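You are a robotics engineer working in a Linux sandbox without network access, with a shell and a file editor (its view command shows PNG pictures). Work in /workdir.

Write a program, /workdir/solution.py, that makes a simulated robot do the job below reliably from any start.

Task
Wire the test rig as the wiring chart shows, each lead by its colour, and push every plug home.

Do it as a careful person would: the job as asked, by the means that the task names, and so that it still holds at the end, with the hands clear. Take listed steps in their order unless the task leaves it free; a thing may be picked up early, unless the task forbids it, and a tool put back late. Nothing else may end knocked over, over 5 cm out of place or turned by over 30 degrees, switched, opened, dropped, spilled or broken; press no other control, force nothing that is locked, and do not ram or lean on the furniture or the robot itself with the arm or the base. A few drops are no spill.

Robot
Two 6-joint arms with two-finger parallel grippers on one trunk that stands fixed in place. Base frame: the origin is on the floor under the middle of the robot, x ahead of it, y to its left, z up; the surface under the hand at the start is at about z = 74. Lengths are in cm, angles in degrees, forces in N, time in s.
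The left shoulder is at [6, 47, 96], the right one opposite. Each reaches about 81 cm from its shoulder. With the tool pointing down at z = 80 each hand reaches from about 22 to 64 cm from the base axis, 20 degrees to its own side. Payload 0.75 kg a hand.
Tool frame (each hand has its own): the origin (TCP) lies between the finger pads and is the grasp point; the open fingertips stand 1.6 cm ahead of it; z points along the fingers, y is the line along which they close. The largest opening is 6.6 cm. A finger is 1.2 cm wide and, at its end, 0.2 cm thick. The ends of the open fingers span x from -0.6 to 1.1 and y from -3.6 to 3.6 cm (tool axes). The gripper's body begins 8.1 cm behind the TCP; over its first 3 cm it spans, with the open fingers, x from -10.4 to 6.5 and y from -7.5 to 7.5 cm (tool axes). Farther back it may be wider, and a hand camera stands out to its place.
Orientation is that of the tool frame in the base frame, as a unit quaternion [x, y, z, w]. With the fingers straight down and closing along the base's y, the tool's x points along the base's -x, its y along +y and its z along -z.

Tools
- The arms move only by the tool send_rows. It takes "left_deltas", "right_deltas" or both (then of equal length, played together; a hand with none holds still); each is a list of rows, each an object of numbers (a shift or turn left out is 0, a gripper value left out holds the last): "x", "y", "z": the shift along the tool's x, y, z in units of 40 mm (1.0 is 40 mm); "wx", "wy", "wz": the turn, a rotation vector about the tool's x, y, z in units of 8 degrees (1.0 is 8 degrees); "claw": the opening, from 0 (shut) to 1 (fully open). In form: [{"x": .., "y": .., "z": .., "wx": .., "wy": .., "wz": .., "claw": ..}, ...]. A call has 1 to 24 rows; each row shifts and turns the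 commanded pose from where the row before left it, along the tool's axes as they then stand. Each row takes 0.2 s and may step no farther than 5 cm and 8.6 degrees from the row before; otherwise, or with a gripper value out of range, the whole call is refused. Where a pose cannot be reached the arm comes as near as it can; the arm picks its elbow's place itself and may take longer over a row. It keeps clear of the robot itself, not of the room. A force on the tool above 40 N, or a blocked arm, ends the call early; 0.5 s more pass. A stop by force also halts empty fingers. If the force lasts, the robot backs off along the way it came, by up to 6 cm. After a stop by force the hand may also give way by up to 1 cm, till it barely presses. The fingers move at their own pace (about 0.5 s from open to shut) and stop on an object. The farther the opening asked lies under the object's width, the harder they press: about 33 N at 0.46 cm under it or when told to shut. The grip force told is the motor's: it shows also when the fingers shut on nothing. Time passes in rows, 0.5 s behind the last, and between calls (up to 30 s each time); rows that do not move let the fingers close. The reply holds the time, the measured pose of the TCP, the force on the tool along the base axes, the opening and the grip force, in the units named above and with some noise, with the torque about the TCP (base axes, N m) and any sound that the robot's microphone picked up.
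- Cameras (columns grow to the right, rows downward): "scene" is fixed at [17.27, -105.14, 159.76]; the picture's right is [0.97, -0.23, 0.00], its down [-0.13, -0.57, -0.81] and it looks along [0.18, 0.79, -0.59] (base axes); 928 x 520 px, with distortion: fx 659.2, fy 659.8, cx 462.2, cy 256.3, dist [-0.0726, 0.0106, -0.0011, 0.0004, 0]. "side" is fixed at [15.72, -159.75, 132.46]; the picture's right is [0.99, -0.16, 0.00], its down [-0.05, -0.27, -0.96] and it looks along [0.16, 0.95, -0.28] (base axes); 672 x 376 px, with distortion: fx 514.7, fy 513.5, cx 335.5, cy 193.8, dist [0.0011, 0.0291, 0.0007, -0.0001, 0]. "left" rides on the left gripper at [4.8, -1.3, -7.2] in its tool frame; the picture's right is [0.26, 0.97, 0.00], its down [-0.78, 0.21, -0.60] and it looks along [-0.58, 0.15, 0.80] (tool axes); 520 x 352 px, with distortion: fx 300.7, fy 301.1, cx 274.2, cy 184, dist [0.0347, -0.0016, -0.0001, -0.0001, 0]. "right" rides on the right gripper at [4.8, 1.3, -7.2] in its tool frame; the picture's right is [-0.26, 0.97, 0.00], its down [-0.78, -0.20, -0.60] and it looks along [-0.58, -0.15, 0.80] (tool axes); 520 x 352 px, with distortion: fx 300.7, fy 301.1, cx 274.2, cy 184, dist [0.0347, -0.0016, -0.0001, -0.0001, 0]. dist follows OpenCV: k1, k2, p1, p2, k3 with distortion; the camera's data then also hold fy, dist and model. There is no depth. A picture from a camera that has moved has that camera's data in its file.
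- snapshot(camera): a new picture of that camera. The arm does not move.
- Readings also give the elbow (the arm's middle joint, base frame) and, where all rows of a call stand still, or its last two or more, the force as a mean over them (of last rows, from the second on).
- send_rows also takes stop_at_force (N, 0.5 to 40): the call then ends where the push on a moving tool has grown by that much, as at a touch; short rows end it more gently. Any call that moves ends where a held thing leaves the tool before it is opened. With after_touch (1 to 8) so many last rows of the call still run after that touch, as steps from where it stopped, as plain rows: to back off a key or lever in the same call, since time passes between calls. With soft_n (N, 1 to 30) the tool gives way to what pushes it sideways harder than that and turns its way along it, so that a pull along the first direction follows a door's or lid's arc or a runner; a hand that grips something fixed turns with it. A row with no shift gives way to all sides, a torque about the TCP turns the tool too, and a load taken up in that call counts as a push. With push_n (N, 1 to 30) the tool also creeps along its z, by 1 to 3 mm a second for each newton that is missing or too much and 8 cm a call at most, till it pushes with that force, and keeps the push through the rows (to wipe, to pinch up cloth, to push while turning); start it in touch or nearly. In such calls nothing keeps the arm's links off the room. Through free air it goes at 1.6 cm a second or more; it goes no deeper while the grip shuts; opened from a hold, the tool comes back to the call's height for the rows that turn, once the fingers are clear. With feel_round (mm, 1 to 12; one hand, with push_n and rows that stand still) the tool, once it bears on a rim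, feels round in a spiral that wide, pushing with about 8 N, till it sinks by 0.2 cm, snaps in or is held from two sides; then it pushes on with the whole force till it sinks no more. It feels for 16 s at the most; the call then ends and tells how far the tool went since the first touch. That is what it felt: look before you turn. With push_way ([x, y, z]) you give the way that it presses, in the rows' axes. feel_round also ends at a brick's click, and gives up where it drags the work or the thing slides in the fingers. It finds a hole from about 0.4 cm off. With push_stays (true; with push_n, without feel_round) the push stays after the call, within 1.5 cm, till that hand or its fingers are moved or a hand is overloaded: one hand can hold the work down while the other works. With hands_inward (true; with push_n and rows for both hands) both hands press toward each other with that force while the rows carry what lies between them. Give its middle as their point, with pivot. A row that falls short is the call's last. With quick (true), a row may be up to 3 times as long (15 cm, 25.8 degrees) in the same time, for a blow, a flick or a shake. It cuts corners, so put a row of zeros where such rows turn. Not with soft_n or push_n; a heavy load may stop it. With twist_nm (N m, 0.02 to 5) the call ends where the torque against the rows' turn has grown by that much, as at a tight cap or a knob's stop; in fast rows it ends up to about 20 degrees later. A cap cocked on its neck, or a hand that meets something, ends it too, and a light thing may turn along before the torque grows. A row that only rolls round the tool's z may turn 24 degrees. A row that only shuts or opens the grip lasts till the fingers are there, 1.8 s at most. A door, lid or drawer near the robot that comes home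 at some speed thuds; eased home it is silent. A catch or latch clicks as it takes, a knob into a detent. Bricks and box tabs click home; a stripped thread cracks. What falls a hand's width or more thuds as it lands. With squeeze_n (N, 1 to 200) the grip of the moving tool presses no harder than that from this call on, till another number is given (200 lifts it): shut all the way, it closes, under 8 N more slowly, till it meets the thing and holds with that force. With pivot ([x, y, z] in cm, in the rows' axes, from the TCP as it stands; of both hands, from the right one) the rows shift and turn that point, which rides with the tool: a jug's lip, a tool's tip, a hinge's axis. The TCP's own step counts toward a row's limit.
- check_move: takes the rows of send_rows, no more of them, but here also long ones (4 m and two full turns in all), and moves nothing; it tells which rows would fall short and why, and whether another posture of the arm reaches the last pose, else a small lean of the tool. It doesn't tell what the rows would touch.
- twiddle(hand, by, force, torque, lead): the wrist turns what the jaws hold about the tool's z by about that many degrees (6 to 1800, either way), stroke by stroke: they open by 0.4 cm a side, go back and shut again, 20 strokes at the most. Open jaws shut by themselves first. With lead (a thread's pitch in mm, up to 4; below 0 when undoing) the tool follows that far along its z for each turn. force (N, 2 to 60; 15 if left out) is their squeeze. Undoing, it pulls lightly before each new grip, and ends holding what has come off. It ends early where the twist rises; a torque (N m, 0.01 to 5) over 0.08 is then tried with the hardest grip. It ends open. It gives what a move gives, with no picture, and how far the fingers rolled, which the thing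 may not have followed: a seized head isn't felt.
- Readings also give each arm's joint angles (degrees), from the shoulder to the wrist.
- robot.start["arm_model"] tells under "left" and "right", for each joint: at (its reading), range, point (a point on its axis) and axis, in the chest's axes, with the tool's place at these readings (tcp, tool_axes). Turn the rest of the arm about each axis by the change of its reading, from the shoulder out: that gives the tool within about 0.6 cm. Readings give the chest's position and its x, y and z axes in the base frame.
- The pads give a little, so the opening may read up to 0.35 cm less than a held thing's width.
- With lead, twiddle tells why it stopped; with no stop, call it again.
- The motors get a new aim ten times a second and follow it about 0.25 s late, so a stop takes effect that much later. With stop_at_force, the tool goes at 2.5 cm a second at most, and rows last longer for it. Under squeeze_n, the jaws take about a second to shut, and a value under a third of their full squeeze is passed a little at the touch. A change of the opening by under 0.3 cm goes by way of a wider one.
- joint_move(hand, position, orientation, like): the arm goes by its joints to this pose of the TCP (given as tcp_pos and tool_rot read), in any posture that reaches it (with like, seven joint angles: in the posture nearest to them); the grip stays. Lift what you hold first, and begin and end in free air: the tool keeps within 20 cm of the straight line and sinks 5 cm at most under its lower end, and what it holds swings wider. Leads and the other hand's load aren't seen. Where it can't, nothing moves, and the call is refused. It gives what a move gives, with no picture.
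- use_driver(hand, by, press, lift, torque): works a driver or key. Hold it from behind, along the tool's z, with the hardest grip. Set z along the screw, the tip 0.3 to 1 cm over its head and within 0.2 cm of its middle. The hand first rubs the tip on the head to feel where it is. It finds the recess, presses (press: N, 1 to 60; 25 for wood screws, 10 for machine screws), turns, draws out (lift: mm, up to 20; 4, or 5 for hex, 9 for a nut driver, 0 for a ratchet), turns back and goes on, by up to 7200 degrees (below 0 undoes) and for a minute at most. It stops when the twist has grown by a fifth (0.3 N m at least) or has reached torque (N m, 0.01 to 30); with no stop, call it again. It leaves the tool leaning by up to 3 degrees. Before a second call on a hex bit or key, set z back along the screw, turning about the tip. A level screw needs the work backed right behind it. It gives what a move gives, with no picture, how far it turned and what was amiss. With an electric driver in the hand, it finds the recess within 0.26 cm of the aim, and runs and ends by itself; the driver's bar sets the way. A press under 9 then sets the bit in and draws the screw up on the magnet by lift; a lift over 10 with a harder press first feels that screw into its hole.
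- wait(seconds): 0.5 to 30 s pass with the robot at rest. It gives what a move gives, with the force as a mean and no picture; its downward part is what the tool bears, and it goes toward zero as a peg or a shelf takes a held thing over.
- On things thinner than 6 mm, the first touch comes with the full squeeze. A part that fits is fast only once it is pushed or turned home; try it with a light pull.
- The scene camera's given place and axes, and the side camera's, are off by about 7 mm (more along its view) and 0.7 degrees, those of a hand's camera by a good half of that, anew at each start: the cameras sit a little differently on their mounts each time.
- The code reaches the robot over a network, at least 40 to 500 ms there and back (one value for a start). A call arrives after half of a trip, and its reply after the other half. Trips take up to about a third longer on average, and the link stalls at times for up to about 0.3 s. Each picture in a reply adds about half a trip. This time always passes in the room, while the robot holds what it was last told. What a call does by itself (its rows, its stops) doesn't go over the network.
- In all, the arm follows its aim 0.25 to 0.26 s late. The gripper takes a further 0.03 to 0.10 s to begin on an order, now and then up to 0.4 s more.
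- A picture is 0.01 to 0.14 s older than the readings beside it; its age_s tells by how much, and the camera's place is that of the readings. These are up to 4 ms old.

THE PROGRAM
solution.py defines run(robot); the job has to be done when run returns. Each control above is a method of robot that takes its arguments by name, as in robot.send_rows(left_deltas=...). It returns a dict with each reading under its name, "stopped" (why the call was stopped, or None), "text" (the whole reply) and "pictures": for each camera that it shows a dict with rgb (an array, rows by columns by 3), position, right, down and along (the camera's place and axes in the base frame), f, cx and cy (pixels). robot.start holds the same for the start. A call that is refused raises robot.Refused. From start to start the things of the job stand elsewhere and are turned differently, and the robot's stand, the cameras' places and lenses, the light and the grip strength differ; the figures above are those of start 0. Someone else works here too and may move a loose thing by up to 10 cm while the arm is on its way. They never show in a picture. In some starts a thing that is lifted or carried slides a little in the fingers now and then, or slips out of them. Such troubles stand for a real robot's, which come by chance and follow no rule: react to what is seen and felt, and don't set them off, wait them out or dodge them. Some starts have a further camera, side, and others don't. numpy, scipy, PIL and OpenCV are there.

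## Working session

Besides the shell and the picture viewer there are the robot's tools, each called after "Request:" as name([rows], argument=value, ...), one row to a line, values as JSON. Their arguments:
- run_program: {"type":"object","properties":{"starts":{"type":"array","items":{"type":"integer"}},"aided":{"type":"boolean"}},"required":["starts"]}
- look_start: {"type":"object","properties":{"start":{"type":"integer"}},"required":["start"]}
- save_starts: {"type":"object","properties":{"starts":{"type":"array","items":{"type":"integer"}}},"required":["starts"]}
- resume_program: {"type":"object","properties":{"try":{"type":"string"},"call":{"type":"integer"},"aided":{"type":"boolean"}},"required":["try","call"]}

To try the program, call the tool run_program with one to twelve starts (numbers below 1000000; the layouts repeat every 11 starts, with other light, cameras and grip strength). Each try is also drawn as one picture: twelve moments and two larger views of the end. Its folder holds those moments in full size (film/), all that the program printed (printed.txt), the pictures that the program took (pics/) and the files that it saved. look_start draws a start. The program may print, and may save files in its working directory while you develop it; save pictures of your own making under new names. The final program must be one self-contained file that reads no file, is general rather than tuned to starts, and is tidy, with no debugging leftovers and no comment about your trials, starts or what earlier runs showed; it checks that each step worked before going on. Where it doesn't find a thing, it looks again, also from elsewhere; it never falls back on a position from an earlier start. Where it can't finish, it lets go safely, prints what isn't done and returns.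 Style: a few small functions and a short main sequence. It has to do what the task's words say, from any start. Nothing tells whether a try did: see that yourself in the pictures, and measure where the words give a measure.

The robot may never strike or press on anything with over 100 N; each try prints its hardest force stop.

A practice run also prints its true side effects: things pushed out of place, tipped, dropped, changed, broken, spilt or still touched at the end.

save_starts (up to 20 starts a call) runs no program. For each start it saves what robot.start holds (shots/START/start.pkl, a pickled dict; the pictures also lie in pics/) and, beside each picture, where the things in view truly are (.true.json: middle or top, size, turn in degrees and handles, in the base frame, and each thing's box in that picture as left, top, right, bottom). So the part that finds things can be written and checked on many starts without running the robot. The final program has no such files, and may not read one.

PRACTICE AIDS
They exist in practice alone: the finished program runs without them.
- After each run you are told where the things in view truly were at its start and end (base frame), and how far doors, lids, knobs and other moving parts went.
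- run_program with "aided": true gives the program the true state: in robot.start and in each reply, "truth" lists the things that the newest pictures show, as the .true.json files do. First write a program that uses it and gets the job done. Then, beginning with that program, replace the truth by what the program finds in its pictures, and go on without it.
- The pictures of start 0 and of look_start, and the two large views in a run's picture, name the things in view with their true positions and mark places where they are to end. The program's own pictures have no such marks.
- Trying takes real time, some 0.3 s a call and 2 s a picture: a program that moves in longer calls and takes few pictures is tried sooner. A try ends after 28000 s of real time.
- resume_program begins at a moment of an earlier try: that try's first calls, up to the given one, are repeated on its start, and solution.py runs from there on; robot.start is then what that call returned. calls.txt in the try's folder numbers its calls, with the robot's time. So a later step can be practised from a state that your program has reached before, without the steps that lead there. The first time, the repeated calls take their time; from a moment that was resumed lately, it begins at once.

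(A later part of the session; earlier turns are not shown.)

Request:
run_program(starts=[111,112,115,118])

```text
start 111: the program ran to its end; ended at 2523 s after 1782 calls; force stops 0; side effects: none; picture: runs/028_start111/film.png
truly, at the start (base frame, cm): red lead middle [33.1, 37.8, 74.3]; red plug middle [44.9, 42.1, 74.6], turned -85.0 degrees; red plug middle [45.5, 35.9, 74.6], turned -85.0 degrees; orange lead middle [37.8, 18.1, 74.8]; orange plug middle [50.1, 19.4, 74.6], turned -99.0 degrees; orange plug middle [49.1, 13.2, 74.6], turned -99.0 degrees; blue lead middle [29.7, 17.3, 74.3]; blue plug middle [41.8, 21.0, 74.7], turned -87.0 degrees; blue plug middle [42.1, 14.8, 74.7], turned -87.0 degrees; white lead middle [34.2, -5.6, 74.4]; white plug middle [47.0, -6.9, 74.6], turned -110.0 degrees; white plug middle [44.1, -12.5, 74.6], turned -108.0 degrees; purple lead middle [33.7, -1.0, 74.4]; purple plug middle [44.1, 6.1, 74.6], turned -73.0 degrees; purple plug middle [46.0, 0.2, 74.6], turned -72.0 degrees; green lead middle [34.9, -38.9, 74.3]
truly, at the end (base frame, cm): red lead middle [44.3, 23.0, 76.4]; red plug middle [53.8, 10.5, 77.2], turned -92.0 degrees; red plug middle [53.7, 37.2, 77.2], turned -86.0 degrees; orange lead middle [42.1, 35.1, 75.9]; orange plug middle [53.8, 41.7, 77.2], turned -90.0 degrees; orange plug middle [53.7, 30.2, 77.3], turned -89.0 degrees; blue lead middle [43.7, 18.6, 75.5]; blue plug middle [53.9, 25.8, 77.2], turned -89.0 degrees; blue plug middle [54.0, 6.0, 77.2], turned -90.0 degrees; white lead middle [42.3, 9.9, 75.2]; white plug middle [53.8, 18.3, 77.1], turned -90.0 degrees; white plug middle [53.8, 1.6, 77.2], turned -91.0 degrees; purple lead middle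 [42.2, -10.2, 75.8]; purple plug middle [53.8, -2.8, 77.2], turned -89.0 degrees; purple plug middle [53.7, -15.1, 77.2], turned -90.0 degrees; green lead middle [43.7, -16.9, 75.9]
Trouble: prank
Trouble: prank
Trouble: prank
Trouble: stopped in row 2 (right hand): the arm was blocked (hand on the robot's body); the commanded pose is now the measured one
Trouble: a finger came down on something
Trouble: a finger came down on something
Trouble: a finger came down on something
Trouble: a finger came down on something
Trouble: a finger came down on something
Trouble: a finger came down on something
Trouble: a finger came down on something
Trouble: a finger came down on something
Trouble: a finger came down on something
Trouble: a finger came down on something
Trouble: a finger came down on something
Not wired: STOP socket 1

start 112: the program ran to its end; ended at 2662 s after 1746 calls; force stops 0; side effects: none; picture: runs/028_start112/film.png
truly, at the start (base frame, cm): red lead middle [37.5, 41.0, 74.4]; red plug middle [50.2, 45.3, 74.6], turned -82.0 degrees; red plug middle [48.7, 40.0, 74.6], turned -80.0 degrees; orange lead middle [31.5, 15.1, 74.3]; orange plug middle [43.4, 19.3, 74.6], turned -85.0 degrees; orange plug middle [43.9, 13.1, 74.6], turned -85.0 degrees; blue lead middle [41.0, 33.4, 74.4]; blue plug middle [53.4, 33.9, 74.7], turned -103.0 degrees; blue plug middle [52.6, 27.8, 74.7], turned -102.0 degrees; white lead middle [38.5, -9.0, 74.3]; white plug middle [50.4, -5.4, 74.6], turned -87.0 degrees; white plug middle [50.7, -11.6, 74.6], turned -87.0 degrees; purple lead middle [40.2, 3.0, 74.3]; purple plug middle [52.0, 7.2, 74.6], turned -85.0 degrees; purple plug middle [52.6, 1.0, 74.6], turned -85.0 degrees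; green lead middle [29.4, -33.2, 74.4]
truly, at the end (base frame, cm): red lead middle [45.0, 23.8, 76.6]; red plug middle [53.8, 10.4, 77.2], turned -91.0 degrees; red plug middle [53.8, 37.3, 77.2], turned -89.0 degrees; orange lead middle [48.0, 35.2, 76.4]; orange plug middle [53.8, 30.2, 77.2], turned 90.0 degrees; orange plug middle [53.7, 41.7, 77.1], turned 89.0 degrees; blue lead middle [43.8, 18.6, 75.7]; blue plug middle [54.0, 25.8, 77.2], turned -90.0 degrees; blue plug middle [56.7, 14.3, 79.7], turned -68.0 degrees; white lead middle [42.2, 10.1, 75.6]; white plug middle [53.8, 18.3, 77.2], turned -89.0 degrees; white plug middle [53.7, 1.6, 77.3], turned -91.0 degrees; purple lead middle [43.3, -8.9, 75.0]; purple plug middle [53.8, -2.8, 77.2], turned -90.0 degrees; purple plug middle [56.4, -11.1, 75.1], turned -93.0 degrees; green lead middle [43.8, -15.3, 75.7]
Trouble: prank
Trouble: stopped in row 4 (left hand): the arm was blocked (arm near the robot's body); the commanded pose is now the measured one
Trouble: prank
Trouble: prank
The plug has come out of SUPPLY socket 1
Trouble: the fingers shut on nothing
Trouble: the fingers shut on nothing
Trouble: the fingers shut on nothing
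Trouble: the fingers shut on nothing
Trouble: the fingers shut on nothing
Trouble: the fingers shut on nothing
Trouble: the fingers shut on nothing
Trouble: the fingers shut on nothing
Not wired: CONTROLLER socket 2
Not wired: FORCE socket 1

start 115: the program ran to its end; ended at 2469 s after 1640 calls; force stops 0; side effects: none; picture: runs/028_start115/film.png
truly, at the start (base frame, cm): red lead middle [27.8, 41.5, 74.3]; red plug middle [39.5, 45.8, 74.6], turned -84.0 degrees; red plug middle [40.1, 39.6, 74.6], turned -84.0 degrees; orange lead middle [27.9, 16.3, 74.5]; orange plug middle [39.0, 11.0, 75.1], turned -128.0 degrees; orange plug middle [36.9, 7.9, 74.7], turned -120.0 degrees; blue lead middle [34.4, 13.7, 74.3]; blue plug middle [46.3, 18.6, 74.7], turned -88.0 degrees; blue plug middle [46.9, 12.3, 74.7], turned -80.0 degrees; white lead middle [29.9, -5.5, 74.3]; white plug middle [42.4, -5.4, 74.6], turned -104.0 degrees; white plug middle [40.9, -11.5, 74.6], turned -104.0 degrees; purple lead middle [34.4, 3.4, 74.3]; purple plug middle [46.6, 6.2, 74.6], turned -90.0 degrees; purple plug middle [46.4, 0.0, 74.6], turned -92.0 degrees; green lead middle [31.0, -34.7, 74.3]
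truly, at the end (base frame, cm): red lead middle [39.7, 22.6, 76.3]; red plug middle [48.8, 10.4, 77.2], turned 43.0 degrees; red plug middle [48.8, 37.3, 77.1], turned -90.0 degrees; orange lead middle [44.2, 39.9, 76.5]; orange plug middle [48.7, 41.7, 77.2], turned 90.0 degrees; orange plug middle [48.8, 30.3, 77.2], turned -119.0 degrees; blue lead middle [40.5, 18.1, 76.7]; blue plug middle [49.0, 25.8, 77.3], turned -89.0 degrees; blue plug middle [49.0, 6.0, 77.2], turned -91.0 degrees; white lead middle [37.3, 9.9, 75.3]; white plug middle [48.8, 18.3, 77.1], turned -90.0 degrees; white plug middle [48.8, 1.6, 77.2], turned -90.0 degrees; purple lead middle [37.0, -9.6, 75.7]; purple plug middle [48.8, -2.8, 77.2], turned -90.0 degrees; purple plug middle [48.8, -15.1, 77.2], turned -90.0 degrees; green lead middle [38.8, -15.1, 75.6]
Trouble: prank
Trouble: prank
Trouble: prank
Trouble: prank
The plug has come out of CONTROLLER socket 1
Trouble: a finger came down on something
Trouble: a finger came down on something

start 118: the program ran to its end; ended at 1982 s after 1205 calls; force stops 0; side effects: none; picture: runs/028_start118/film.png
truly, at the start (base frame, cm): red lead middle [27.8, 52.1, 74.3]; red plug middle [40.0, 49.2, 74.6], turned -118.0 degrees; red plug middle [37.1, 43.7, 74.6], turned -118.0 degrees; orange lead middle [33.7, 23.7, 74.3]; orange plug middle [46.3, 24.6, 74.6], turned -100.0 degrees; orange plug middle [45.1, 18.5, 74.6], turned -100.0 degrees; blue lead middle [35.0, 40.0, 74.3]; blue plug middle [47.6, 40.2, 74.7], turned -103.0 degrees; blue plug middle [46.3, 34.1, 74.7], turned -103.0 degrees; white lead middle [31.8, 2.5, 74.3]; white plug middle [43.9, -0.9, 74.6], turned -115.0 degrees; white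 plug middle [40.7, -6.1, 74.6], turned -119.0 degrees; purple lead middle [33.3, 6.4, 74.3]; purple plug middle [44.6, 11.4, 74.6], turned -84.0 degrees; purple plug middle [46.0, 5.3, 74.6], turned -82.0 degrees; green lead middle [27.9, -34.1, 74.3]
truly, at the end (base frame, cm): red lead middle [41.4, 29.5, 76.2]; red plug middle [48.7, 15.5, 77.2], turned -93.0 degrees; red plug middle [48.7, 42.3, 77.2], turned -89.0 degrees; orange lead middle [36.9, 41.2, 75.3]; orange plug middle [48.8, 46.7, 77.2], turned -90.0 degrees; orange plug middle [48.7, 35.3, 77.1], turned -94.0 degrees; blue lead middle [37.6, 20.7, 76.3]; blue plug middle [49.0, 30.8, 77.2], turned -89.0 degrees; blue plug middle [49.0, 11.0, 77.2], turned -90.0 degrees; white lead middle [37.3, 14.4, 75.5]; white plug middle [48.8, 23.3, 77.2], turned -90.0 degrees; white plug middle [48.7, 6.6, 77.2], turned -91.0 degrees; purple lead middle [36.9, -4.2, 75.5]; purple plug middle [48.8, 2.2, 77.2], turned -90.0 degrees; purple plug middle [48.7, -10.1, 77.2], turned -90.0 degrees; green lead middle [38.8, -10.2, 75.7]
Trouble: prank
Trouble: prank
Trouble: prank
Trouble: prank
Trouble: the fingers shut on nothing
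```

```bash
cd /workdir; mkdir -p src_028; cp src/*.py src_028/; W=3000 python od.py 028; for s in 111 112 115 118; do echo == $s; grep -E " (PRANK|REEL|MISHAP|GONE|cable)" runs/028_start$s/notes.txt | cut -c1-110 | awk '{printf "%s | ", $0}' | sed 's/MISHAP//g; s/came down on something/down/g' | cut -c1-1800; echo; done
```

```text
111 [1567s]  54:wh(-8,-9)FL 84:ye(-10,-27)CL 101:ye(-13,-25)CL 128:pu(-9,-1)CL 145:pu(-12,3)CL 177:wh(-8,2)CL 194:wh(-11,-13)CL 223:re(-10,41)CL 237:re(-10,35)CL 259:or(-5,18)+ 283:or(-8,11)! 313:bl(-14,19)c3L 329:bl(-18,24)+ 353:bl(-11,16)! 377:pu(-7,-19)+ 401:pu(-8,-24)! 422:gr(-8,-37)+ 446:ye(-7,-49)+ 470:ye(-9,-50)! 491:gr(-8,-43)+ 518:wh(-10,-1)+ 546:re(-7,46)+ 571:re(-8,51)+ 633:wh(-8,-6)c4L 648:wh(-9,0)mmm+ 731:or(-38,44)c10L 753:bl(-16,4)c10L 773:pu(-2,-14)c10L ? 798:or(-24,44)L 812:or(-21,44)+ 840:pu(-9,-12)c3L 863:pu(-15,-15)+ 920:ye(-38,-30)c10! 969:ye(-38,-30)c10! ? 1008:bl(-4,16)c17L 1034:bl(-8,19)m+ ? 1138:ye(-39,-30)c10! 1188:ye(-38,-30)c10! ? PRESS 1335:ye(-38,-30)c10! 1383:ye(-38,-30)c10! 1432:ye(-38,-30)c10! 1509:ye(-38,-30)c10! ? ? 1651:ye(-38,-30)c10! 1700:ye(-39,-30)c10! 1749:ye(-38,-30)c10!
112 [2592s]  53:re(-7,38)FL 78:gr(-15,-41)CL 92:gr(-13,-33)CL 116:ye(-7,-25)+ 143:ye(-10,-20)! 171:wh(-5,-13)CL 198:pu(-3,-1)c3CL 215:pu(-6,-3)CL 233:pu(-6,2)CL 264:bl(-3,26)CL 281:bl(-5,35)CL 317:re(-5,44)CL 333:re(-7,32)CL 355:or(-12,18)+ 379:or(-11,13)! 407:bl(-7,6)+ 432:bl(-9,2)! 461:wh(-6,-7)L 488:wh(-9,-2)+ 518:wh(-9,-8)+ 547:re(-7,46)+ 572:re(-8,52)+ 599:pu(-7,-16)+ 627:pu(-8,-20)! 651:gr(-7,-42)+ 676:gr(-7,-47)+ 734:or(-38,42)c10L ? ? 766:ye(-39,-38)c10L 784:or(-23,43)c3L 808:or(-13,40)L POP GONE ? 863:or(-3,35)c11L ? 890:or(-14,25)c9L 915:or(-28,14)L 951:or(-19,22)+ 976:or(-7,42)c3L 992:or(-9,41)! 1007:or(-8,41)c3L 1032:or(-9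,41)c5L 1055:or(-12,40)L 1077:or(-9,42)c8L 1100:or(-17,40)L 1122:or(-13,41)L 1144:or(-10,41)L 1166:or(-8,40)! 1210:ye(-24,-38)c3L 1234:ye(-12,-40)L 1256:ye(-6,-31)L 1276:ye(-7,-28)+ 1301:or(-8,40)! 1314:or(-8,41)c3L 1337:or(-8,40)c5L 1360:or(-11,40)L 1382:or(-8,40)! 1395:or(-8,41)L ? 1419:or(-6,43)c8L 1442:or(-14,40)! 1455:or(-14,41)L 1477:or(-11,40)L 1499:or(-8,41)! 1512:or(-7,41)c3L 1535:or(-7,40)L 1557:or(-7,44)c5L 1580:or(-10,40)! 1593:or(-10,40)L 1615:or(-7,42)L 1635:or(-7,45)c8L 1658:or(-14,41)L 1680:or(-11,40)! 1693:or(-10,40)m+
115 [2415s]  54:gr(-9,-43)CL 70:gr(-7,-37)CL 93:re(-11,44)CL 107:re(-10,38)CL 128:ye(-12,-24)m+ 167:ye(-9,-19)! 197:ye(-12,-35)mmm+ 259:or(-11,9)L 298:or(-14,7)+ 323:or(-7,37)! 355:pu(-4,-2)CL 374:pu(-6,0)CL 405:bl(-4,11)+ 428:bl(-4,17)! 455:wh(-8,-7)+ 483:wh(-10,-11)+ 515:re(-7,46)+ 539:re(-7,52)+ 565:pu(-7,-18)+ 591:pu(-7,-21)! 612:gr(-7,-42)+ 636:gr(-8,-46)+ 693:or(-34,30)c10L 712:bl(-7,19)c10L ? 735:bl(-5,12)LR POP GONE 771:re(-6,19)+ 802:or(-29,33)c5L 834:or(-22,34)L 856:or(-19,33)+ 879:bl(-12,6)LR 903:bl(-5,21)L 926:bl(-5,22)L ? 950:bl(-5,22)L 972:bl(-5,22)c13L 995:bl(-11,18)LR 1018:bl(-13,24)c3L 1041:bl(-10,18)! 1054:bl(-11,18)c12L 1081:bl(-12,17)LR 1104:bl(-9,20)LR 1126:bl(-7,23)c14L 1152:bl(-14,14)! ? ? ? 1181:bl(-14,14)c5L 1204:bl(-10,20)+ PRESS PRESS 1563:pu(-11,-20)c10L 1578:pu(-6,-9)c6L 1603:pu(-14,-13)+
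118 [1876s]  55:wh(-6,-8)FL 85:wh(-7,8)FL 115:re(-10,43)CL 129:re(-13,37)CL 145:re(-13,42)CL 168:gr(-10,-42)CL 182:gr(-11,-36)CL 207:bl(-4,28)CL 221:bl(-4,33)CL 245:or(-4,18)CL 262:or(-6,14)CL 293:pu(-4,-1)+ 320:pu(-7,3)! 339:wh(-6,0)+ 367:wh(-10,-13)+ 398:pu(-11,9)+ 434:bl(-7,24)+ 460:bl(-7,28)! 482:ye(-4,-29)m+ 514:ye(-6,-23)! 543:ye(-22,-39)L 557:ye(-13,-35)mmmmmmL 664:or(-8,41)+ 688:or(-7,35)! 711:or(-20,45)+ 740:re(-7,46)+ 764:re(-8,52)+ 790:ye(-1,-33)c9L 821:ye(-17,-29)! 834:ye(-16,-30)m+ 876:gr(-7,-42)+ 901:gr(-8,-46)+ 1015:bl(0,13)c15L ? ? 1043:bl(-3,14)c11L 1068:bl(-12,14)L 1091:bl(-17,17)L 1115:bl(-4,21)LR 1137:bl(-12,18)+ PRESS
== 111
293 PRANK orange edge | 293  prank | 313 cable [0. 0. 0. 0. 0. 0.] (0.00 True) | 362 PRANK blue rig | 362  prank | 410 PRANK purple rig | 410  prank | 479  stopped in row 2 (right hand): the arm was blocked (hand on the robot's body); the commanded pose i | 633 cable [ 0.    0.    4.97 -0.    0.    0.  ] (0.02 True) | 729 REEL orange 18 | 731 cable [ 0.  -0.  -0.  -0.  -0.2  0. ] (0.00 True) | 751 REEL blue 24 | 753 cable [ 0.   -0.    9.95  0.    0.2   0.  ] (1.89 True) | 771 REEL purple 24 | 773 cable [ 0.    0.    4.97 -0.    0.4   0.  ] (0.64 True) | 791 REEL yellow 24 | 793 cable [ 0.   -0.   -9.95  0.   -0.1   0.  ] (0.00 True) | 840 cable [ 0.    0.    4.97 -0.   -0.3   0.  ] (0.00 True) | 917 REEL yellow 22 | 920 cable [ 0.  -0.   0.  -0.  -0.1  0. ] (0.80 True) | 928  a finger down | 966 REEL yellow 22 | 969 cable [ 0. -0.  0.  0.  0.  0.] (0.80 True) | 977  a finger down | 1008 cable [ 0.   0.  -0.   0.  -1.2  0. ] (0.00 True) | 1098 REEL yellow 24 | 1101 cable [ 0.   -0.   -4.97  0.   -0.    0.  ] (0.80 True) | 1135 REEL yellow 23 | 1138 cable [ 0. -0.  0.  0.  0.  0.] (1.60 True) | 1146  a finger down | 1185 REEL yellow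 22 | 1188 cable [ 0. -0.  0. -0. -0.  0.] (1.60 True) | 1196  a finger down | 1234 REEL yellow 24 | 1237 cable [ 0.   -0.   -4.97 -0.    0.    0.  ] (1.60 True) | 1332 REEL yellow 22 | 1335 cable [ 0.  -0.   0.  -0.  -0.1  0. ] (2.40 True) | 1343  a finger down | 1381 REEL yellow 21 | 1383 cable [ 0.  -0.   0.  -0.  -0.1  0. ] (2.40 True) | 1391  a finger down | 1430 REEL yellow 21 | 1432 cable [ 0.  -0.   0.  -0.  -0.1  0. ] (2.40 True) | 1440  a finger down | 1506 REEL yellow 22 | 1509 cable [ 0.  -0.   0.  -0.  -0.1  0. ] (2.40 True) | 1517  a finger down | 1573 REEL yellow 23 | 1576 cable [ 0.   -0.   -4.97 -0.    0.    0.  ] (2.40 True) 

== 112
153 PRANK yellow edge | 153  prank | 198 cable [0. 0. 0. 0. 0. 0.] (0.00 True) | 389  stopped in row 4 (left hand): the arm was blocked (arm near the robot's body); the commanded pose i | 442 PRANK blue rig | 442  prank | 637 PRANK purple rig | 637  prank | 732 REEL orange 17 | 734 cable [ 0.   -0.    4.97 -0.   -0.    0.  ] (0.00 True) | 751 REEL blue 24 | 753 cable [ 0.  -0.  -0.  -0.  -0.1  0. ] (3.09 False) | 758 REEL purple 24 | 760 cable [0. 0. 0. 0. 0. 0.] (3.62 False) | 764 REEL yellow 20 | 766 cable [ 0.   -0.    4.97 -0.   -0.    0.  ] (0.00 True) | 784 cable [ 0.   -0.    4.97 -0.    0.1   0.  ] (0.00 True) | 824 GONE SUPPLY socket 1 | 860 cable [  0.    -0.   -14.92   0.     0.     0.  ] (3.17 False) | 863 cable [0.  0.  0.  0.  0.2 0. ] (0.00 True) | 888 cable [ 0.    0.   -4.97  0.   -0.    0.  ] (3.30 False) | 890 cable [ 0.   0.   0.  -0.   0.1  0. ] (0.40 True) | 976 cable [ 0.  0. -0.  0.  0.  0.] (1.32 True) | 997  the fingers shut on nothing | 1007 cable [ 0.   0.   0.  -0.   0.1  0. ] (1.44 True) | 1032 cable [ 0.   0.  -0.  -0.   0.3  0. ] (0.80 True) | 1077 cable [0.   0.   4.97 0.   0.2  0.  ] (2.57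 True) | 1171  the fingers shut on nothing | 1210 cable [ 0.   -0.    4.97 -0.   -0.    0.  ] (0.00 True) | 1306  the fingers shut on nothing | 1314 cable [ 0.   0.  -0.  -0.   0.1  0. ] (1.20 True) | 1337 cable [ 0.    0.    4.97 -0.    0.1   0.  ] (1.20 True) | 1387  the fingers shut on nothing | 1417 cable [0.   0.   9.95 0.   0.1  0.  ] (4.82 False) | 1419 cable [ 0.    0.    9.95 -0.    0.2   0.  ] (1.20 True) | 1447  the fingers shut on nothing | 1504  the fingers shut on nothing | 1512 cable [ 0.   0.  -0.  -0.   0.1  0. ] (1.60 True) | 1557 cable [ 0.   0.  -0.   0.   0.2  0. ] (1.60 True) | 1585  the fingers shut on nothing | 1635 cable [ 0.  

== 115
177 PRANK yellow edge | 177  prank | 332 PRANK orange edge | 332  prank | 437 PRANK blue rig | 437  prank | 600 PRANK purple rig | 600  prank | 691 REEL orange 6 | 693 cable [ 0. -0.  0. -0. -0.  0.] (0.00 True) | 710 REEL blue 24 | 712 cable [ 0.    0.   -4.97 -0.   -0.1   0.  ] (0.00 True) | 730 REEL purple 24 | 732 cable [0. 0. 0. 0. 0. 0.] (2.39 False) | 757 GONE CONTROLLER socket 1 | 802 cable [ 0.  -0.  -0.   0.   0.2  0. ] (0.00 True) | 948 cable [ 0.    0.   14.92 -0.   -0.4   0.  ] (4.67 False) | 972 cable [ 0.   0.   0.  -0.  -0.1  0. ] (0.00 True) | 1018 cable [ 0.   -0.   -4.97 -0.    0.2   0.  ] (0.00 True) | 1046  a finger down | 1054 cable [ 0.    0.    4.97  0.   -0.3   0.  ] (4.05 True) | 1126 cable [  0.     0.   -14.92   0.     0.3    0.  ] (0.00 True) | 1160  a finger down | 1168 cable [ 0.   -0.   -4.97 -0.    0.3   0.  ] (4.91 False) | 1179 cable [ 0.   -0.   -4.97  0.    0.2   0.  ] (5.60 False) | 1181 cable [ 0.   -0.   -4.97 -0.    0.2   0.  ] (2.80 True) | 1387 REEL purple 0 | 1421 REEL purple 0 | 1561 REEL purple 24 | 1563 cable [0. 0. 0. 0. 0. 0.] (3.19 True) | 1578 cable [ 0.   0.   0.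   0.  -0.1  0. ] (0.00 True) | 

== 118
331 PRANK purple rig | 331  prank | 469 PRANK blue rig | 469  prank | 523 PRANK yellow edge | 523  prank | 697 PRANK orange edge | 697  prank | 790 cable [ 0.   0.  -0.  -0.   0.7  0. ] (0.00 True) | 826  the fingers shut on nothing | 1015 cable [ 0.   0.   0.  -0.  -0.1  0. ] (1.24 True) | 1031 cable [ 0.  0. -0.  0.  0.  0.] (4.71 False) | 1041 cable [ 0.   0.  -0.  -0.   0.1  0. ] (3.66 False) | 1043 cable [ 0.    0.   -4.97  0.    0.2   0.  ] (1.71 True) | 
```

```bash
cd /workdir && ls && wc -l src/*.py && cat src/f_work.py
```

```text
__pycache__
ba.pkl
ba.py
base.py
build.py
cache
cal1.pkl
cal1.py
cal2.py
cal3.py
cal4.pkl
cal4.py
cams7.pkl
devnote.py
devprank.py
devrec.py
devrec_add.py
devscr.py
dv.py
e1.py
e2.py
e3.py
e4.py
e50.py
e51.py
e52.py
ed1.py
fin.py
final.py
fing.py
fing2.py
fr.py
hh.py
jl.py
ll.py
mc.py
mk.sh
mks.sh
mm.py
mont.py
mx.py
nt.sh
od.py
p1.py
pics
pl1.py
plugs.pkl
replay.out
replay.py
rigfit.py
rl.py
runs
sc.py
sg.py
shots
sm.py
sol_020.py
solution.py
sq.py
src
src_015
src_018
src_020
src_022
src_023
src_024
src_025
src_026
src_027
src_028
start0
t1.py
t10.py
t11.py
t12.py
t13.py
t14.py
t15.py
t16.py
t17.py
t18.py
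t19.py
t2.py
t20.py
t21.py
t22.py
t23.py
t24.py
t25.py
t26.py
t27.py
t28.py
t29.py
t3.py
t30.py
t31.py
t32.py
t33.py
t34.py
t35.py
t36.py
t37.py
t38.out
t38.py
t38a.out
t39.py
t3b.py
t4.py
t40.py
t41.py
t42.py
t43.py
t44.py
t45.py
t46.py
t47.py
t48.py
t5.py
t6.py
t7.py
t8.py
t9.py
t_ch.py
t_chart.py
t_cmd.py
t_crop.py
t_dims.py
t_k2.py
t_kp.py
t_plug.py
t_q.py
t_reg.py
t_side.py
top.py
v
vl.py
white.pkl
x1.py
x2.py
x20.py
x3.py
x4.py
x5.py
x6.py
x7.py
x8.py
xc.py
   127 src/a_head.py
   335 src/b2_plugs.py
   204 src/b_view.py
   263 src/c_arm.py
   403 src/d_job.py
   262 src/e_lie.py
   160 src/e_plan.py
   434 src/f_work.py
  2188 total

# ---------------------------------------------------------------- handling the plugs

def aimed(target, yaw, tilt, ahead):
    """The tool's pose that has a target at this place in the tool's frame."""
    return tool_pose(target, yaw, tilt) @ shift(*-np.array(ahead))


def look_down(job, arm, place, aside=0.0):
    """Looks at a plug's place and its cable from as steeply above as the arm can."""
    target = carry(place, (-2, 0, 0))
    outward = np.degrees(np.arctan2(*(target - arm.shoulder)[1::-1]))
    stances = [aimed(target, yaw + aside, tilt, ahead) for tilt in (-10, 0, 10, 20, 30, 40)
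               for ahead in ((-7.5, 2 * arm.sign, 17), (-6.3, 1.5 * arm.sign, 13)) for yaw in (0, outward)]
    job.go(arm, next((stance for stance in stances if arm.margin(stance, bend=0) > 3), stances[-1]))
    job.fresh.append(job.look(arm))


def survey_plan(job, plan):
    """Looks from above until the best plan rests on a fresh and steep view; gives that plan, or None."""
    for _ in range(4):
        if not plan or (plan.plug.view in job.fresh and shows_well(plan.plug.view, plan.plug.pose[:3, 3])):
            return plan
        plug = plan.plug
        look_down(job, nearer_first(job, plug.pose[1, 3] + 5 * plan.arm.sign)[0], plug.pose, 20 * np.sin(7 * job.setbacks[plug.colour]))
        if not any(other.view is job.fresh[-1] and distance(other.pose, plug.pose) < 2.2 for other in job.loose(plug.colour)):
            job.forget(plug)
            job.setbacks[plug.colour] += 0.15
            if plan.socket in job.unseen():
                return None
        plan = best_plan(job)
    return None


def cable_near(view, colour, foot, along):
    """The place to grip a cable that was expected here, as a view from right over it shows it; or None."""
    aside, yaw = grid(np.arange(-1.2, 1.25, 0.1), np.arange(-30, 31, 5)).T
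    feet = np.array([foot @ shift(along, y) @ turn("z", angle) @ shift(-along) for y, angle in zip(aside, yaw)])
    lines = grid((-0.12, 0.12, -0.5, 0.5), along + np.linspace(-1.4, 1.4, 9), [0.3])[:, [1, 0, 2]]
    shown = colours_in(view, np.array([carry(each, lines) for each in feet]))[COLOURS.index(colour)].reshape(len(feet), 2, -1).mean(2)
    score = shown @ (1, -0.5) - 0.1 * abs(aside) - 0.002 * abs(yaw)
    return feet[score.argmax()] if score.max() > 0.35 else None


def look_close(job, plan):
    """Looks at a plug or its cable from where it will be gripped; gives the plan that follows, or None."""
    plug, grip = plan.plug, plan.grip
    target = carry(plan.foot, (grip.along, 0, 0.3)) if on_cable(grip) else plug.pose[:3, 3]
    stance = pose(grasp_pose(plan.foot, grip)[:3, :3], target) @ shift(1, 0, -7.4)
    job.go(plan.arm, shift(z=max(5.6 - stance[2, 3], 0)) @ stance)
    _, view = job.glance(plan.arm)
    found = cable_near(view, plug.colour, plan.foot, grip.along) if on_cable(grip) else plug_in_depth(view, plug)
    if found is None:
        job.fresh.clear()
        plan = None
    elif on_cable(grip):
        note("cable", step_between(plan.foot @ shift(grip.along), found @ shift(grip.along)) * (57, 57, 57, 1, 1, 1), rate_hold(job, plug, [view], found, grip.along))
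        as_thought = rate_hold(job, plug, [view], found, grip.along)[1] or not plan.clean
        plan = plan._replace(foot=found) if as_thought and can_grasp(job, plan.arm, found, plug.kind, grip) else None
    else:
        job.forget(plug)
        job.plugs.append(plug._replace(pose=found))
        plan = plan_for(job, job.plugs[-1], [plug.view, view], plan.socket, plan.goal)
        if plan and on_cable(plan.grip):
            return look_close(job, plan)
    if not plan:
        note("doubt", plug.colour, grip)
        job.setbacks.update({plug.colour: 0.15, (plug.colour, round(grip.along / 3)): 0.8})
    return plan


def descend(job, plan):
    """Brings the half-open fingers down on both sides of a plug or its cable."""
    arm, tool = plan.arm, grasp_pose(plan.foot, plan.grip)
    job.go(arm, shift(z=HOVER) @ tool, thickness(plan.plug.kind, plan.grip.along) + SPARE)
    job.disturb()
    for above in (2.4, 1.0, 0.0):
        arm.move(shift(z=above) @ tool, pace=0.8 if above else 0.4)
    for _ in range(3):
        short = arm.tool[2, 3] - tool[2, 3]
        if short < 0.22 or arm.force[2] > 7:
            break
        arm.move(tool, pace=0.4)
    note("down", arm.tool[:3, 3] - tool[:3, 3], arm.force)
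    if short > 0.5:
        arm.move(shift(z=1) @ arm.tool)
        raise Mishap("a finger came down on something")
    if arm.force[2] > 9:
        arm.move(shift(z=0.08) @ arm.tool)


def pick(job, plan):
    """Grips a plug or its cable and draws it out from under other cables; gives the plug's pose in the tool's frame."""
    arm, plug, grip, foot = plan.arm, plan.plug, plan.grip, plan.foot
    width = thickness(plug.kind, grip.along)
    descend(job, plan)
    hold = usual_hold(plug.kind, grip)
    hold[[0, 2], 3] = np.linalg.solve(arm.tool, plug.pose)[[0, 2], 3]
    arm.grip(0)
    while on_cable(grip) and arm.opening < 0.12 and foot[2, 3] < 1.5:
        foot = shift(z=1) @ foot
        arm.move(grasp_pose(foot, grip), claw=width + SPARE, pace=0.4)
        arm.grip(0)
    note("grip", arm.opening, width, arm.force, foot[2, 3])
    if arm.opening < 0.12:
        raise Mishap("the fingers shut on nothing")
    if on_cable(grip) and arm.opening > width + 0.2:
        raise Mishap("the fingers caught more than the cable")
    job.shifted(plug.colour, bound_for(plan.socket, plan.goal))
    job.forget(plug)
    back = grasp_pose(foot @ shift(-pull_back(min(grip.along, -2.5))), grip, 0.8)
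    if (on_cable(grip) or nose_covered(job, plug)) and fits(job, arm, back, arm.opening):
        note("back")
        arm.move(grasp_pose(foot, grip, 0.3), back, pace=1.0)
        if np.hypot(*arm.force[:2]) > 19:
            raise Mishap("the cable is caught")
    return hold


def holds_plug(arm, kind):
    return -0.23 < arm.opening - MAKES[kind].width < 0.05


def on_its_side(arm, kind):
    make = MAKES[kind]
    return make.width != make.height and not holds_plug(arm, kind) and arm.opening > make.height - 0.3


def check_hold(job, arm, plug, hold):
    """Looks how the plug sits between the fingers now; None if it is too far off to be made out."""
    camera = arm.tool_in_camera()
    view = job.glance(arm)[0].without(camera, finger_solids(arm.opening, [-arm.sign])[:1], 2)
    found = held_plug(view, plug, camera @ hold)
    if found is None:
        return hold if job.setbacks[plug.colour] > 0.8 else None
    change = step_between(camera @ hold, found)  # dev
    note("hold", np.degrees(change[:3]), change[3:], arm.opening)
    return np.linalg.solve(camera, found)


def workable_hold(job, arm, socket, hold):
    """The hold to aim by: a plug that the hand can't bring level goes in slightly tipped. None if it is too far off."""
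    tip = shift(BODY / 2 + MAKES[socket.kind].nose)
    holds = (hold @ tip @ turn("y", pitch) @ np.linalg.inv(tip) for pitch in (0, 3, -3, 6, -6, 9, -9))
    return next((each for each in holds if can_insert(job, arm, socket, each)), None)


def insert(arm, socket, hold, aside, above):
    """Leads a held plug's nose into a socket and pushes until it snaps home; tells whether it did.

    It comes in from above and from the side away from the shoulder, so that no joint has to reverse.
    """
    nose, outward, snaps = MAKES[socket.kind].nose, np.sign(socket.y - arm.shoulder[1]), arm.sounds["snap"]

    def at(depth, out=0.0, up=0.0):
        return shift(y=arm.skew + aside + out * outward) @ seated(socket, nose - depth, above + up) @ np.linalg.inv(hold)

    for depth, out, up in ((-1.7, 0.55, 0.6), (-1.1, 0.3, 0.4), (-0.6, 0.12, 0.25), (-0.25, 0, 0.15)):
        arm.move(at(depth, out, up), pace=1.2)
    log = [arm.tool[:3, 3] - at(-0.25, 0, 0.15)[:3, 3]]  # dev
    arm.move(at(0, 0, 0.12), at(0.25), pace=0.15, push=3)
    for force in (6, 8, 10, 13, 17, 20, 21, 23):
        depth = (arm.tool @ hold)[0, 3] + BODY / 2 + nose
        log += [force, (arm.tool @ hold @ shift(BODY / 2 + nose))[:3, 3] - (0, socket.y, SOCKET_Z)]  # dev
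        if force > 6 and depth < 0.035 * (force - 6):
            break
        arm.move(at(min(depth + 0.45, nose + 0.15)), pace=0.2, push=force)
        if arm.sounds["snap"] > snaps:
            arm.move(at(nose))
            arm.skew += 0.4 * (carry(arm.tool @ hold, (BODY / 2, 0, 0))[1] - socket.y - arm.skew)
            note("IN", (aside, above), *log)
            return True
    note("MISS", (aside, above), *log)
    arm.move(at(-2.4), pace=0.8)
    return False


def swing(arm, end, pivot, slack):
    """Carries a plug as high and as far back as its cable allows, so that this peels off the table and comes down behind it."""
    def behind(tool):
        return shift(-np.clip((slack - distance(tool, pivot)) / 2, 3, np.clip(tool[0, 3] + 24, 3, 13))) @ tool

    def raised(tool, most):
        room = np.sqrt(max(slack ** 2 - np.sum((tool - pivot)[:2, 3] ** 2), 0))
        return shift(z=np.clip(room, min(TRAVEL_HEIGHT, slack / 2.5), most) - tool[2, 3]) @ tool

    line = straight_line(behind(arm.tool), behind(end), 4)
    lifted = raised(shift(min(-6.5 - arm.tool[0, 3], 0)) @ arm.tool, TRAVEL_HEIGHT)
    arm.move(lifted, *map(raised, line, np.minimum(np.linspace(14, 38, len(line) + 1)[1:], 22)), end, pace=3.3)


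def plug_in(job, plan, hold):
    """Brings a held plug to its socket and tries around the hole until it goes in; tells whether it did."""
    arm, socket, colour = plan.arm, plan.socket, plan.plug.colour
    waiting = seated(socket, MAKES[socket.kind].nose + 3.0, 2.5)
    backdrop = -8 * np.sign(socket.y) if LOOKALIKES.get(colour) == socket.face else 0
    height, twins = TRAVEL_HEIGHT, job.twins(plan.plug)
    if twins and abs(socket.y - plan.foot[1, 3]) > 10:
        swing(arm, shift(y=backdrop) @ waiting @ np.linalg.inv(hold), twins[0], STRETCH - 3 * len(job.anchors(colour)))
    for tries in (((0, 0), (0, 0.15)), ((-0.2, 0), (0.2, 0)), ((0, -0.2), (0, 0.35)), ((-0.35, 0.1), (0.35, 0.1))):
        if not holds_plug(arm, socket.kind):
            return False
        arm.travel(shift(y=backdrop) @ waiting @ np.linalg.inv(hold), height)
        hold, height = check_hold(job, arm, plan.plug, hold), 0
        aim = None if hold is None else workable_hold(job, arm, socket, hold)
        if aim is None or not holds_plug(arm, socket.kind):
            return False
        if backdrop:
            arm.move(waiting @ np.linalg.inv(aim))
            job.glance(arm)
        if any(insert(arm, socket, aim, *offset) for offset in tries):
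            return True
    return False


def let_go(arm):
    """Opens the fingers just enough and takes them out and away."""
    arm.grip(min(arm.opening + 1.4, FULL_OPENING))
    arm.move(arm.tool @ shift(z=-2.6), pace=1.5)
    arm.move(shift(-2.0, 0, 2.8) @ arm.tool, pace=1.5, claw=FULL_OPENING)


def roll_for(job, plan):
    """How far to tip a plug that is held by the wrong faces; a twisted cable allows only one way, so the ways take turns."""
    arm, plug = plan.arm, plan.plug
    if on_cable(plan.grip) or not on_its_side(arm, plug.kind) or not (plan.clean or arm.opening < MAKES[plug.kind].width):
        return 0
    job.setbacks.update({(plug.colour, "rolled"): 1, (plug.colour, 0): 0.6})
    return 55 * (-1) ** job.setbacks[plug.colour, "rolled"]


def lay_down(job, plan):
    """Lays a held lead's plug at its goal or in a clear place, not far off if another cable may come along; gives that place."""
    arm, grip, goal, roll = plan.arm, plan.grip, plan.goal, roll_for(job, plan)
    held = arm.tool @ np.linalg.inv(grasp_pose(np.eye(4), grip))
    start, low = shift(*held[:2, 3]) @ turn("z", heading(held)), on_cable(grip) or held[2, 3] < 2
    sure = plan.clean and not on_cable(grip) and arm.opening < MAKES[plan.plug.kind].width + 0.05
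    goals = goal.places if goal and plan.direct and sure else []
    place = next((place for place in goals if can_grasp(job, arm, place, plan.plug.kind, grip)), None)
    if place is None:
        place = free_place(job, plan, start, 60 if sure or not low else 9, roll)
    note("lay", start[:2, 3], heading(start), place[:2, 3], heading(place))
    if on_cable(grip):
        height = lift_height(grip.along)
        arm.move(grasp_pose(start, grip, height), grasp_pose(place @ shift(-0.3 * grip.along), grip, height - 1), pace=1.5)
    elif goal and sure and (goals or distance(start, place) > 9):
        swing(arm, grasp_pose(place, grip, 2.5), goal.pivot, goal.slack)
    elif low and distance(start, place) < 9:
        arm.move(grasp_pose(start, grip, 1.0), grasp_pose(place, grip, 1.0), pace=1.2)
    else:
        arm.travel(grasp_pose(place, grip, 3))
    ways = [tipped_pose(job, plan, place, share * roll) for share in (1, 0.8, -1, -0.8) if roll]
    tipped = next((way for way in ways if way is not None), None)
    if tipped is None:
        arm.move(grasp_pose(place, grip, 0.7 if on_cable(grip) else 0.25), pace=1.2)
    else:
        note("ROLL", arm.opening, roll, [way is not None for way in ways])
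        arm.move(shift(z=1) @ tipped, tipped, pace=1.2)
    let_go(arm)
    return place


def carry_out(job, plan):
    """Takes a plug to its socket or its goal, or else lays it down where the next try is easier."""
    note("DO", plan.arm.side, plan.grip, plan.clean, plan.direct, plan.cost, plan.plug.colour, plan.plug.pose[:3, 3], heading(plan.plug.pose), dip(plan.plug.pose), plan.socket.y if plan.goal is None else ("CLEAR" if job.errand else "CLEAR FOLD", plan.goal.places[0][:2, 3]))
    colour, errand = plan.plug.colour, job.errand
    if plan.goal:
        job.setbacks[colour, "moved" if errand else "folded"] += 0.5 if errand else 1
    hold = pick(job, plan)
    if plan.direct and not plan.goal and plug_in(job, plan, hold):
        job.done.add(plan.socket)
        job.setbacks[colour] = job.setbacks[colour, 0] = 0
        let_go(plan.arm)
        job.look(plan.arm)
        return
    job.last_seen[colour] = place = lay_down(job, plan)
    if not plan.goal or abs(place[1, 3] - bound_for(plan.socket, plan.goal)) > 2:
        job.setbacks[colour, 0] *= 0.5 if on_cable(plan.grip) else 1
        job.setbacks.update({colour: 0.3 if plan.direct else 0.1, (colour, round(plan.grip.along / 3)): 0.4})
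    elif errand:
        job.errand = errand._replace(moves=errand.moves[1:]) if errand.moves[1:] else None
    look_down(job, plan.arm, place)


def reel_in(job, socket):
    """Draws in the cable of a plug that is nowhere to be seen, after following it from the seated twin."""
    colour, along = job.wiring[socket], -10
    for twin in job.anchors(colour):
        for back in (-4, -17):
            look_down(job, nearer_first(job, twin[1, 3])[0], twin @ shift(back))
        plans = []
        for x, y, way in follow(job, colour, twin, steps=62)[1][-3:36:-1] if socket in job.unseen() else []:
            foot = shift(x, y) @ turn("z", way + 180) @ shift(-along)
            plug = Plug(colour, socket.kind, foot, 0, job.fresh[-1])
            cost, clean = rate_hold(job, plug, [plug.view], foot, along)
            grip = any_grip(job, foot, plug.kind, along)
            plans += [Plan(cost + 0.1 * len(plans), plug, socket, foot, *grip, clean, False, None)] if grip else []
        note("REEL", colour, len(plans))
        plan = plans and look_close(job, min(plans, key=lambda each: each.cost))
        if plan:
            carry_out(job, plan)


def press_home(job, socket, gap):
    """Grips a plug that has worked loose in its socket and pushes it in again."""
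    job.done.discard(socket)
    ways = [(arm, usual_hold(socket.kind, Grip(-0.4, tilt, False))) for tilt in TILTS for arm in nearer_first(job, socket.y)]
    arm, hold = next((way for way in ways if can_insert(job, way[0], socket, way[1])), ways[-1])
    tool = seated(socket, gap) @ np.linalg.inv(hold)
    job.go(arm, shift(-1, 0, HOVER) @ tool, MAKES[socket.kind].width + SPARE)
    job.disturb()
    for above in (1.2, 0):
        arm.move(shift(z=above) @ tool, pace=0.8)
    arm.grip(0)
    note("PRESS", socket.name, gap, arm.opening)
    if arm.opening > 0.8:
        job.done.add(socket)
        for force, share in ((6, 0.5), (10, 1), (14, 1), (0, 1)):
            arm.move(shift(share * gap + 0.015 * force) @ tool, pace=0.3, push=force)
    let_go(arm)
    job.look(arm)


def recover(job):
    """Puts down whatever the hands hold and gets them clear."""
    for arm in set(job.arms) - job.parked:
        for step in (put_down, let_go, job.look):
            try:
                step(arm)
            except Mishap as mishap:
                print(f"Trouble with the {arm.side} hand: {mishap}")


def put_down(arm):
    tool = arm.tool
    if 0.12 < arm.opening < 2.4 and tool[2, 3] > 5.5 and arm.reply[arm.side + "_grip_force"] > 10:
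        back = shift(min(-9 - tool[0, 3], 0)) @ tool
        arm.move(back, shift(z=2.6 - tool[2, 3]) @ back, pace=1.5)


def carefully(job, step, *arguments):
    """Does one step; after a mishap the hands are emptied and clear. Tells whether it went without one."""
    try:
        step(job, *arguments)
        return True
    except Mishap as mishap:
        print("Trouble:", mishap)
        note("MISHAP", mishap)
        recover(job)
        return False


def attempt(job, plan):
    """Looks again at what a plan rests on, and gets on with one plug."""
    plan = survey_plan(job, plan)
    errand = plan.errand if plan else job.errand
    job.errand = errand._replace(patience=errand.patience - 1) if errand and errand.patience else None
    plan = plan and look_close(job, plan)
    snaps = job.heard("snap")
    if plan and not carefully(job, carry_out, plan):
        job.setbacks.update({plan.plug.colour: 0.3, (plan.plug.colour, round(plan.grip.along / 3)): 1.2})
        if job.heard("snap") > snaps:
            job.done.add(plan.socket)


def wire_up(job):
    """Works through the plugs, looking for those that go missing, ever less choosily."""
    searches, missing = [(0, 0.42), (0, 0.42), (20, 0.35), (-20, 0.28), (10, 0.2)], len(job.unseen())
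    for step in range(90):
        if not job.open_sockets() or max(arm.reply["time_s"] for arm in job.arms) > TIME_LIMIT:
            return
        if job.plugs and len(job.unseen()) > missing:
            carefully(job, search)
        if not job.under_way():
            carefully(job, catch_up)
        plan = best_plan(job)
        while not plan and searches:
            turned, job.least_quality = searches.pop(0)
            job.plugs = []
            carefully(job, survey, posts(job), turned)
            carefully(job, catch_up)
            plan = best_plan(job)
            for socket in [] if plan else job.unseen():
                carefully(job, reel_in, socket)
                plan = best_plan(job)
        if not plan:
            return
        missing, pops = len(job.unseen()), job.heard("pop")
        note("PLAN", step, plan.plug.colour, plan.socket.name, np.round(plan.plug.pose[:2, 3]), "t", round(max(a.reply["time_s"] for a in job.arms)), round(time.process_time()))
        if not carefully(job, attempt, plan):
            job.setbacks[plan.plug.colour] += 0.3
        if job.heard("pop") > pops:
            note("POP")
            inspect(job)


def measure_gap(job, socket):
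    arm = nearer_first(job, socket.y + 0.1)[0]
    for aside, yaw in ((-2.2, 0), (0, 25), (0, -25)):
        if socket in job.done and socket not in job.gaps:
            job.go(arm, aimed((-1.5, socket.y + aside, SOCKET_Z), yaw, 14, (-4, 0, 10)))
            job.look(arm)


def inspect(job):
    """Measures how each plug sits and presses home any that isn't seen to be so; tells whether all were."""
    for socket in SOCKETS:
        carefully(job, measure_gap, socket)
    gaps = {socket: job.gaps.get(socket, 0.25) for socket in SOCKETS if socket in job.done}
    note("gaps", np.array(list(gaps.values())))
    loose = [socket for socket, gap in gaps.items() if gap > (0.3 if job.setbacks[socket] else 0.16)]
    for socket in loose:
        job.setbacks[socket] += 1
        carefully(job, press_home, socket, gaps[socket])
    return not loose and not job.open_sockets()


def run(robot):
    job = Job(robot)
    try:
        for arm in job.arms:
            calibrate(job, arm)
        job.wiring = read_chart(job)
        for _ in range(4):
            wire_up(job)
            if inspect(job):
                break
    except Mishap as mishap:
        print("Stopped:", mishap)
    for arm in job.arms:
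        carefully(job, Job.park, arm)
    for socket in SOCKETS:
        if socket not in job.done:
            print("Not wired:", socket.name)
```

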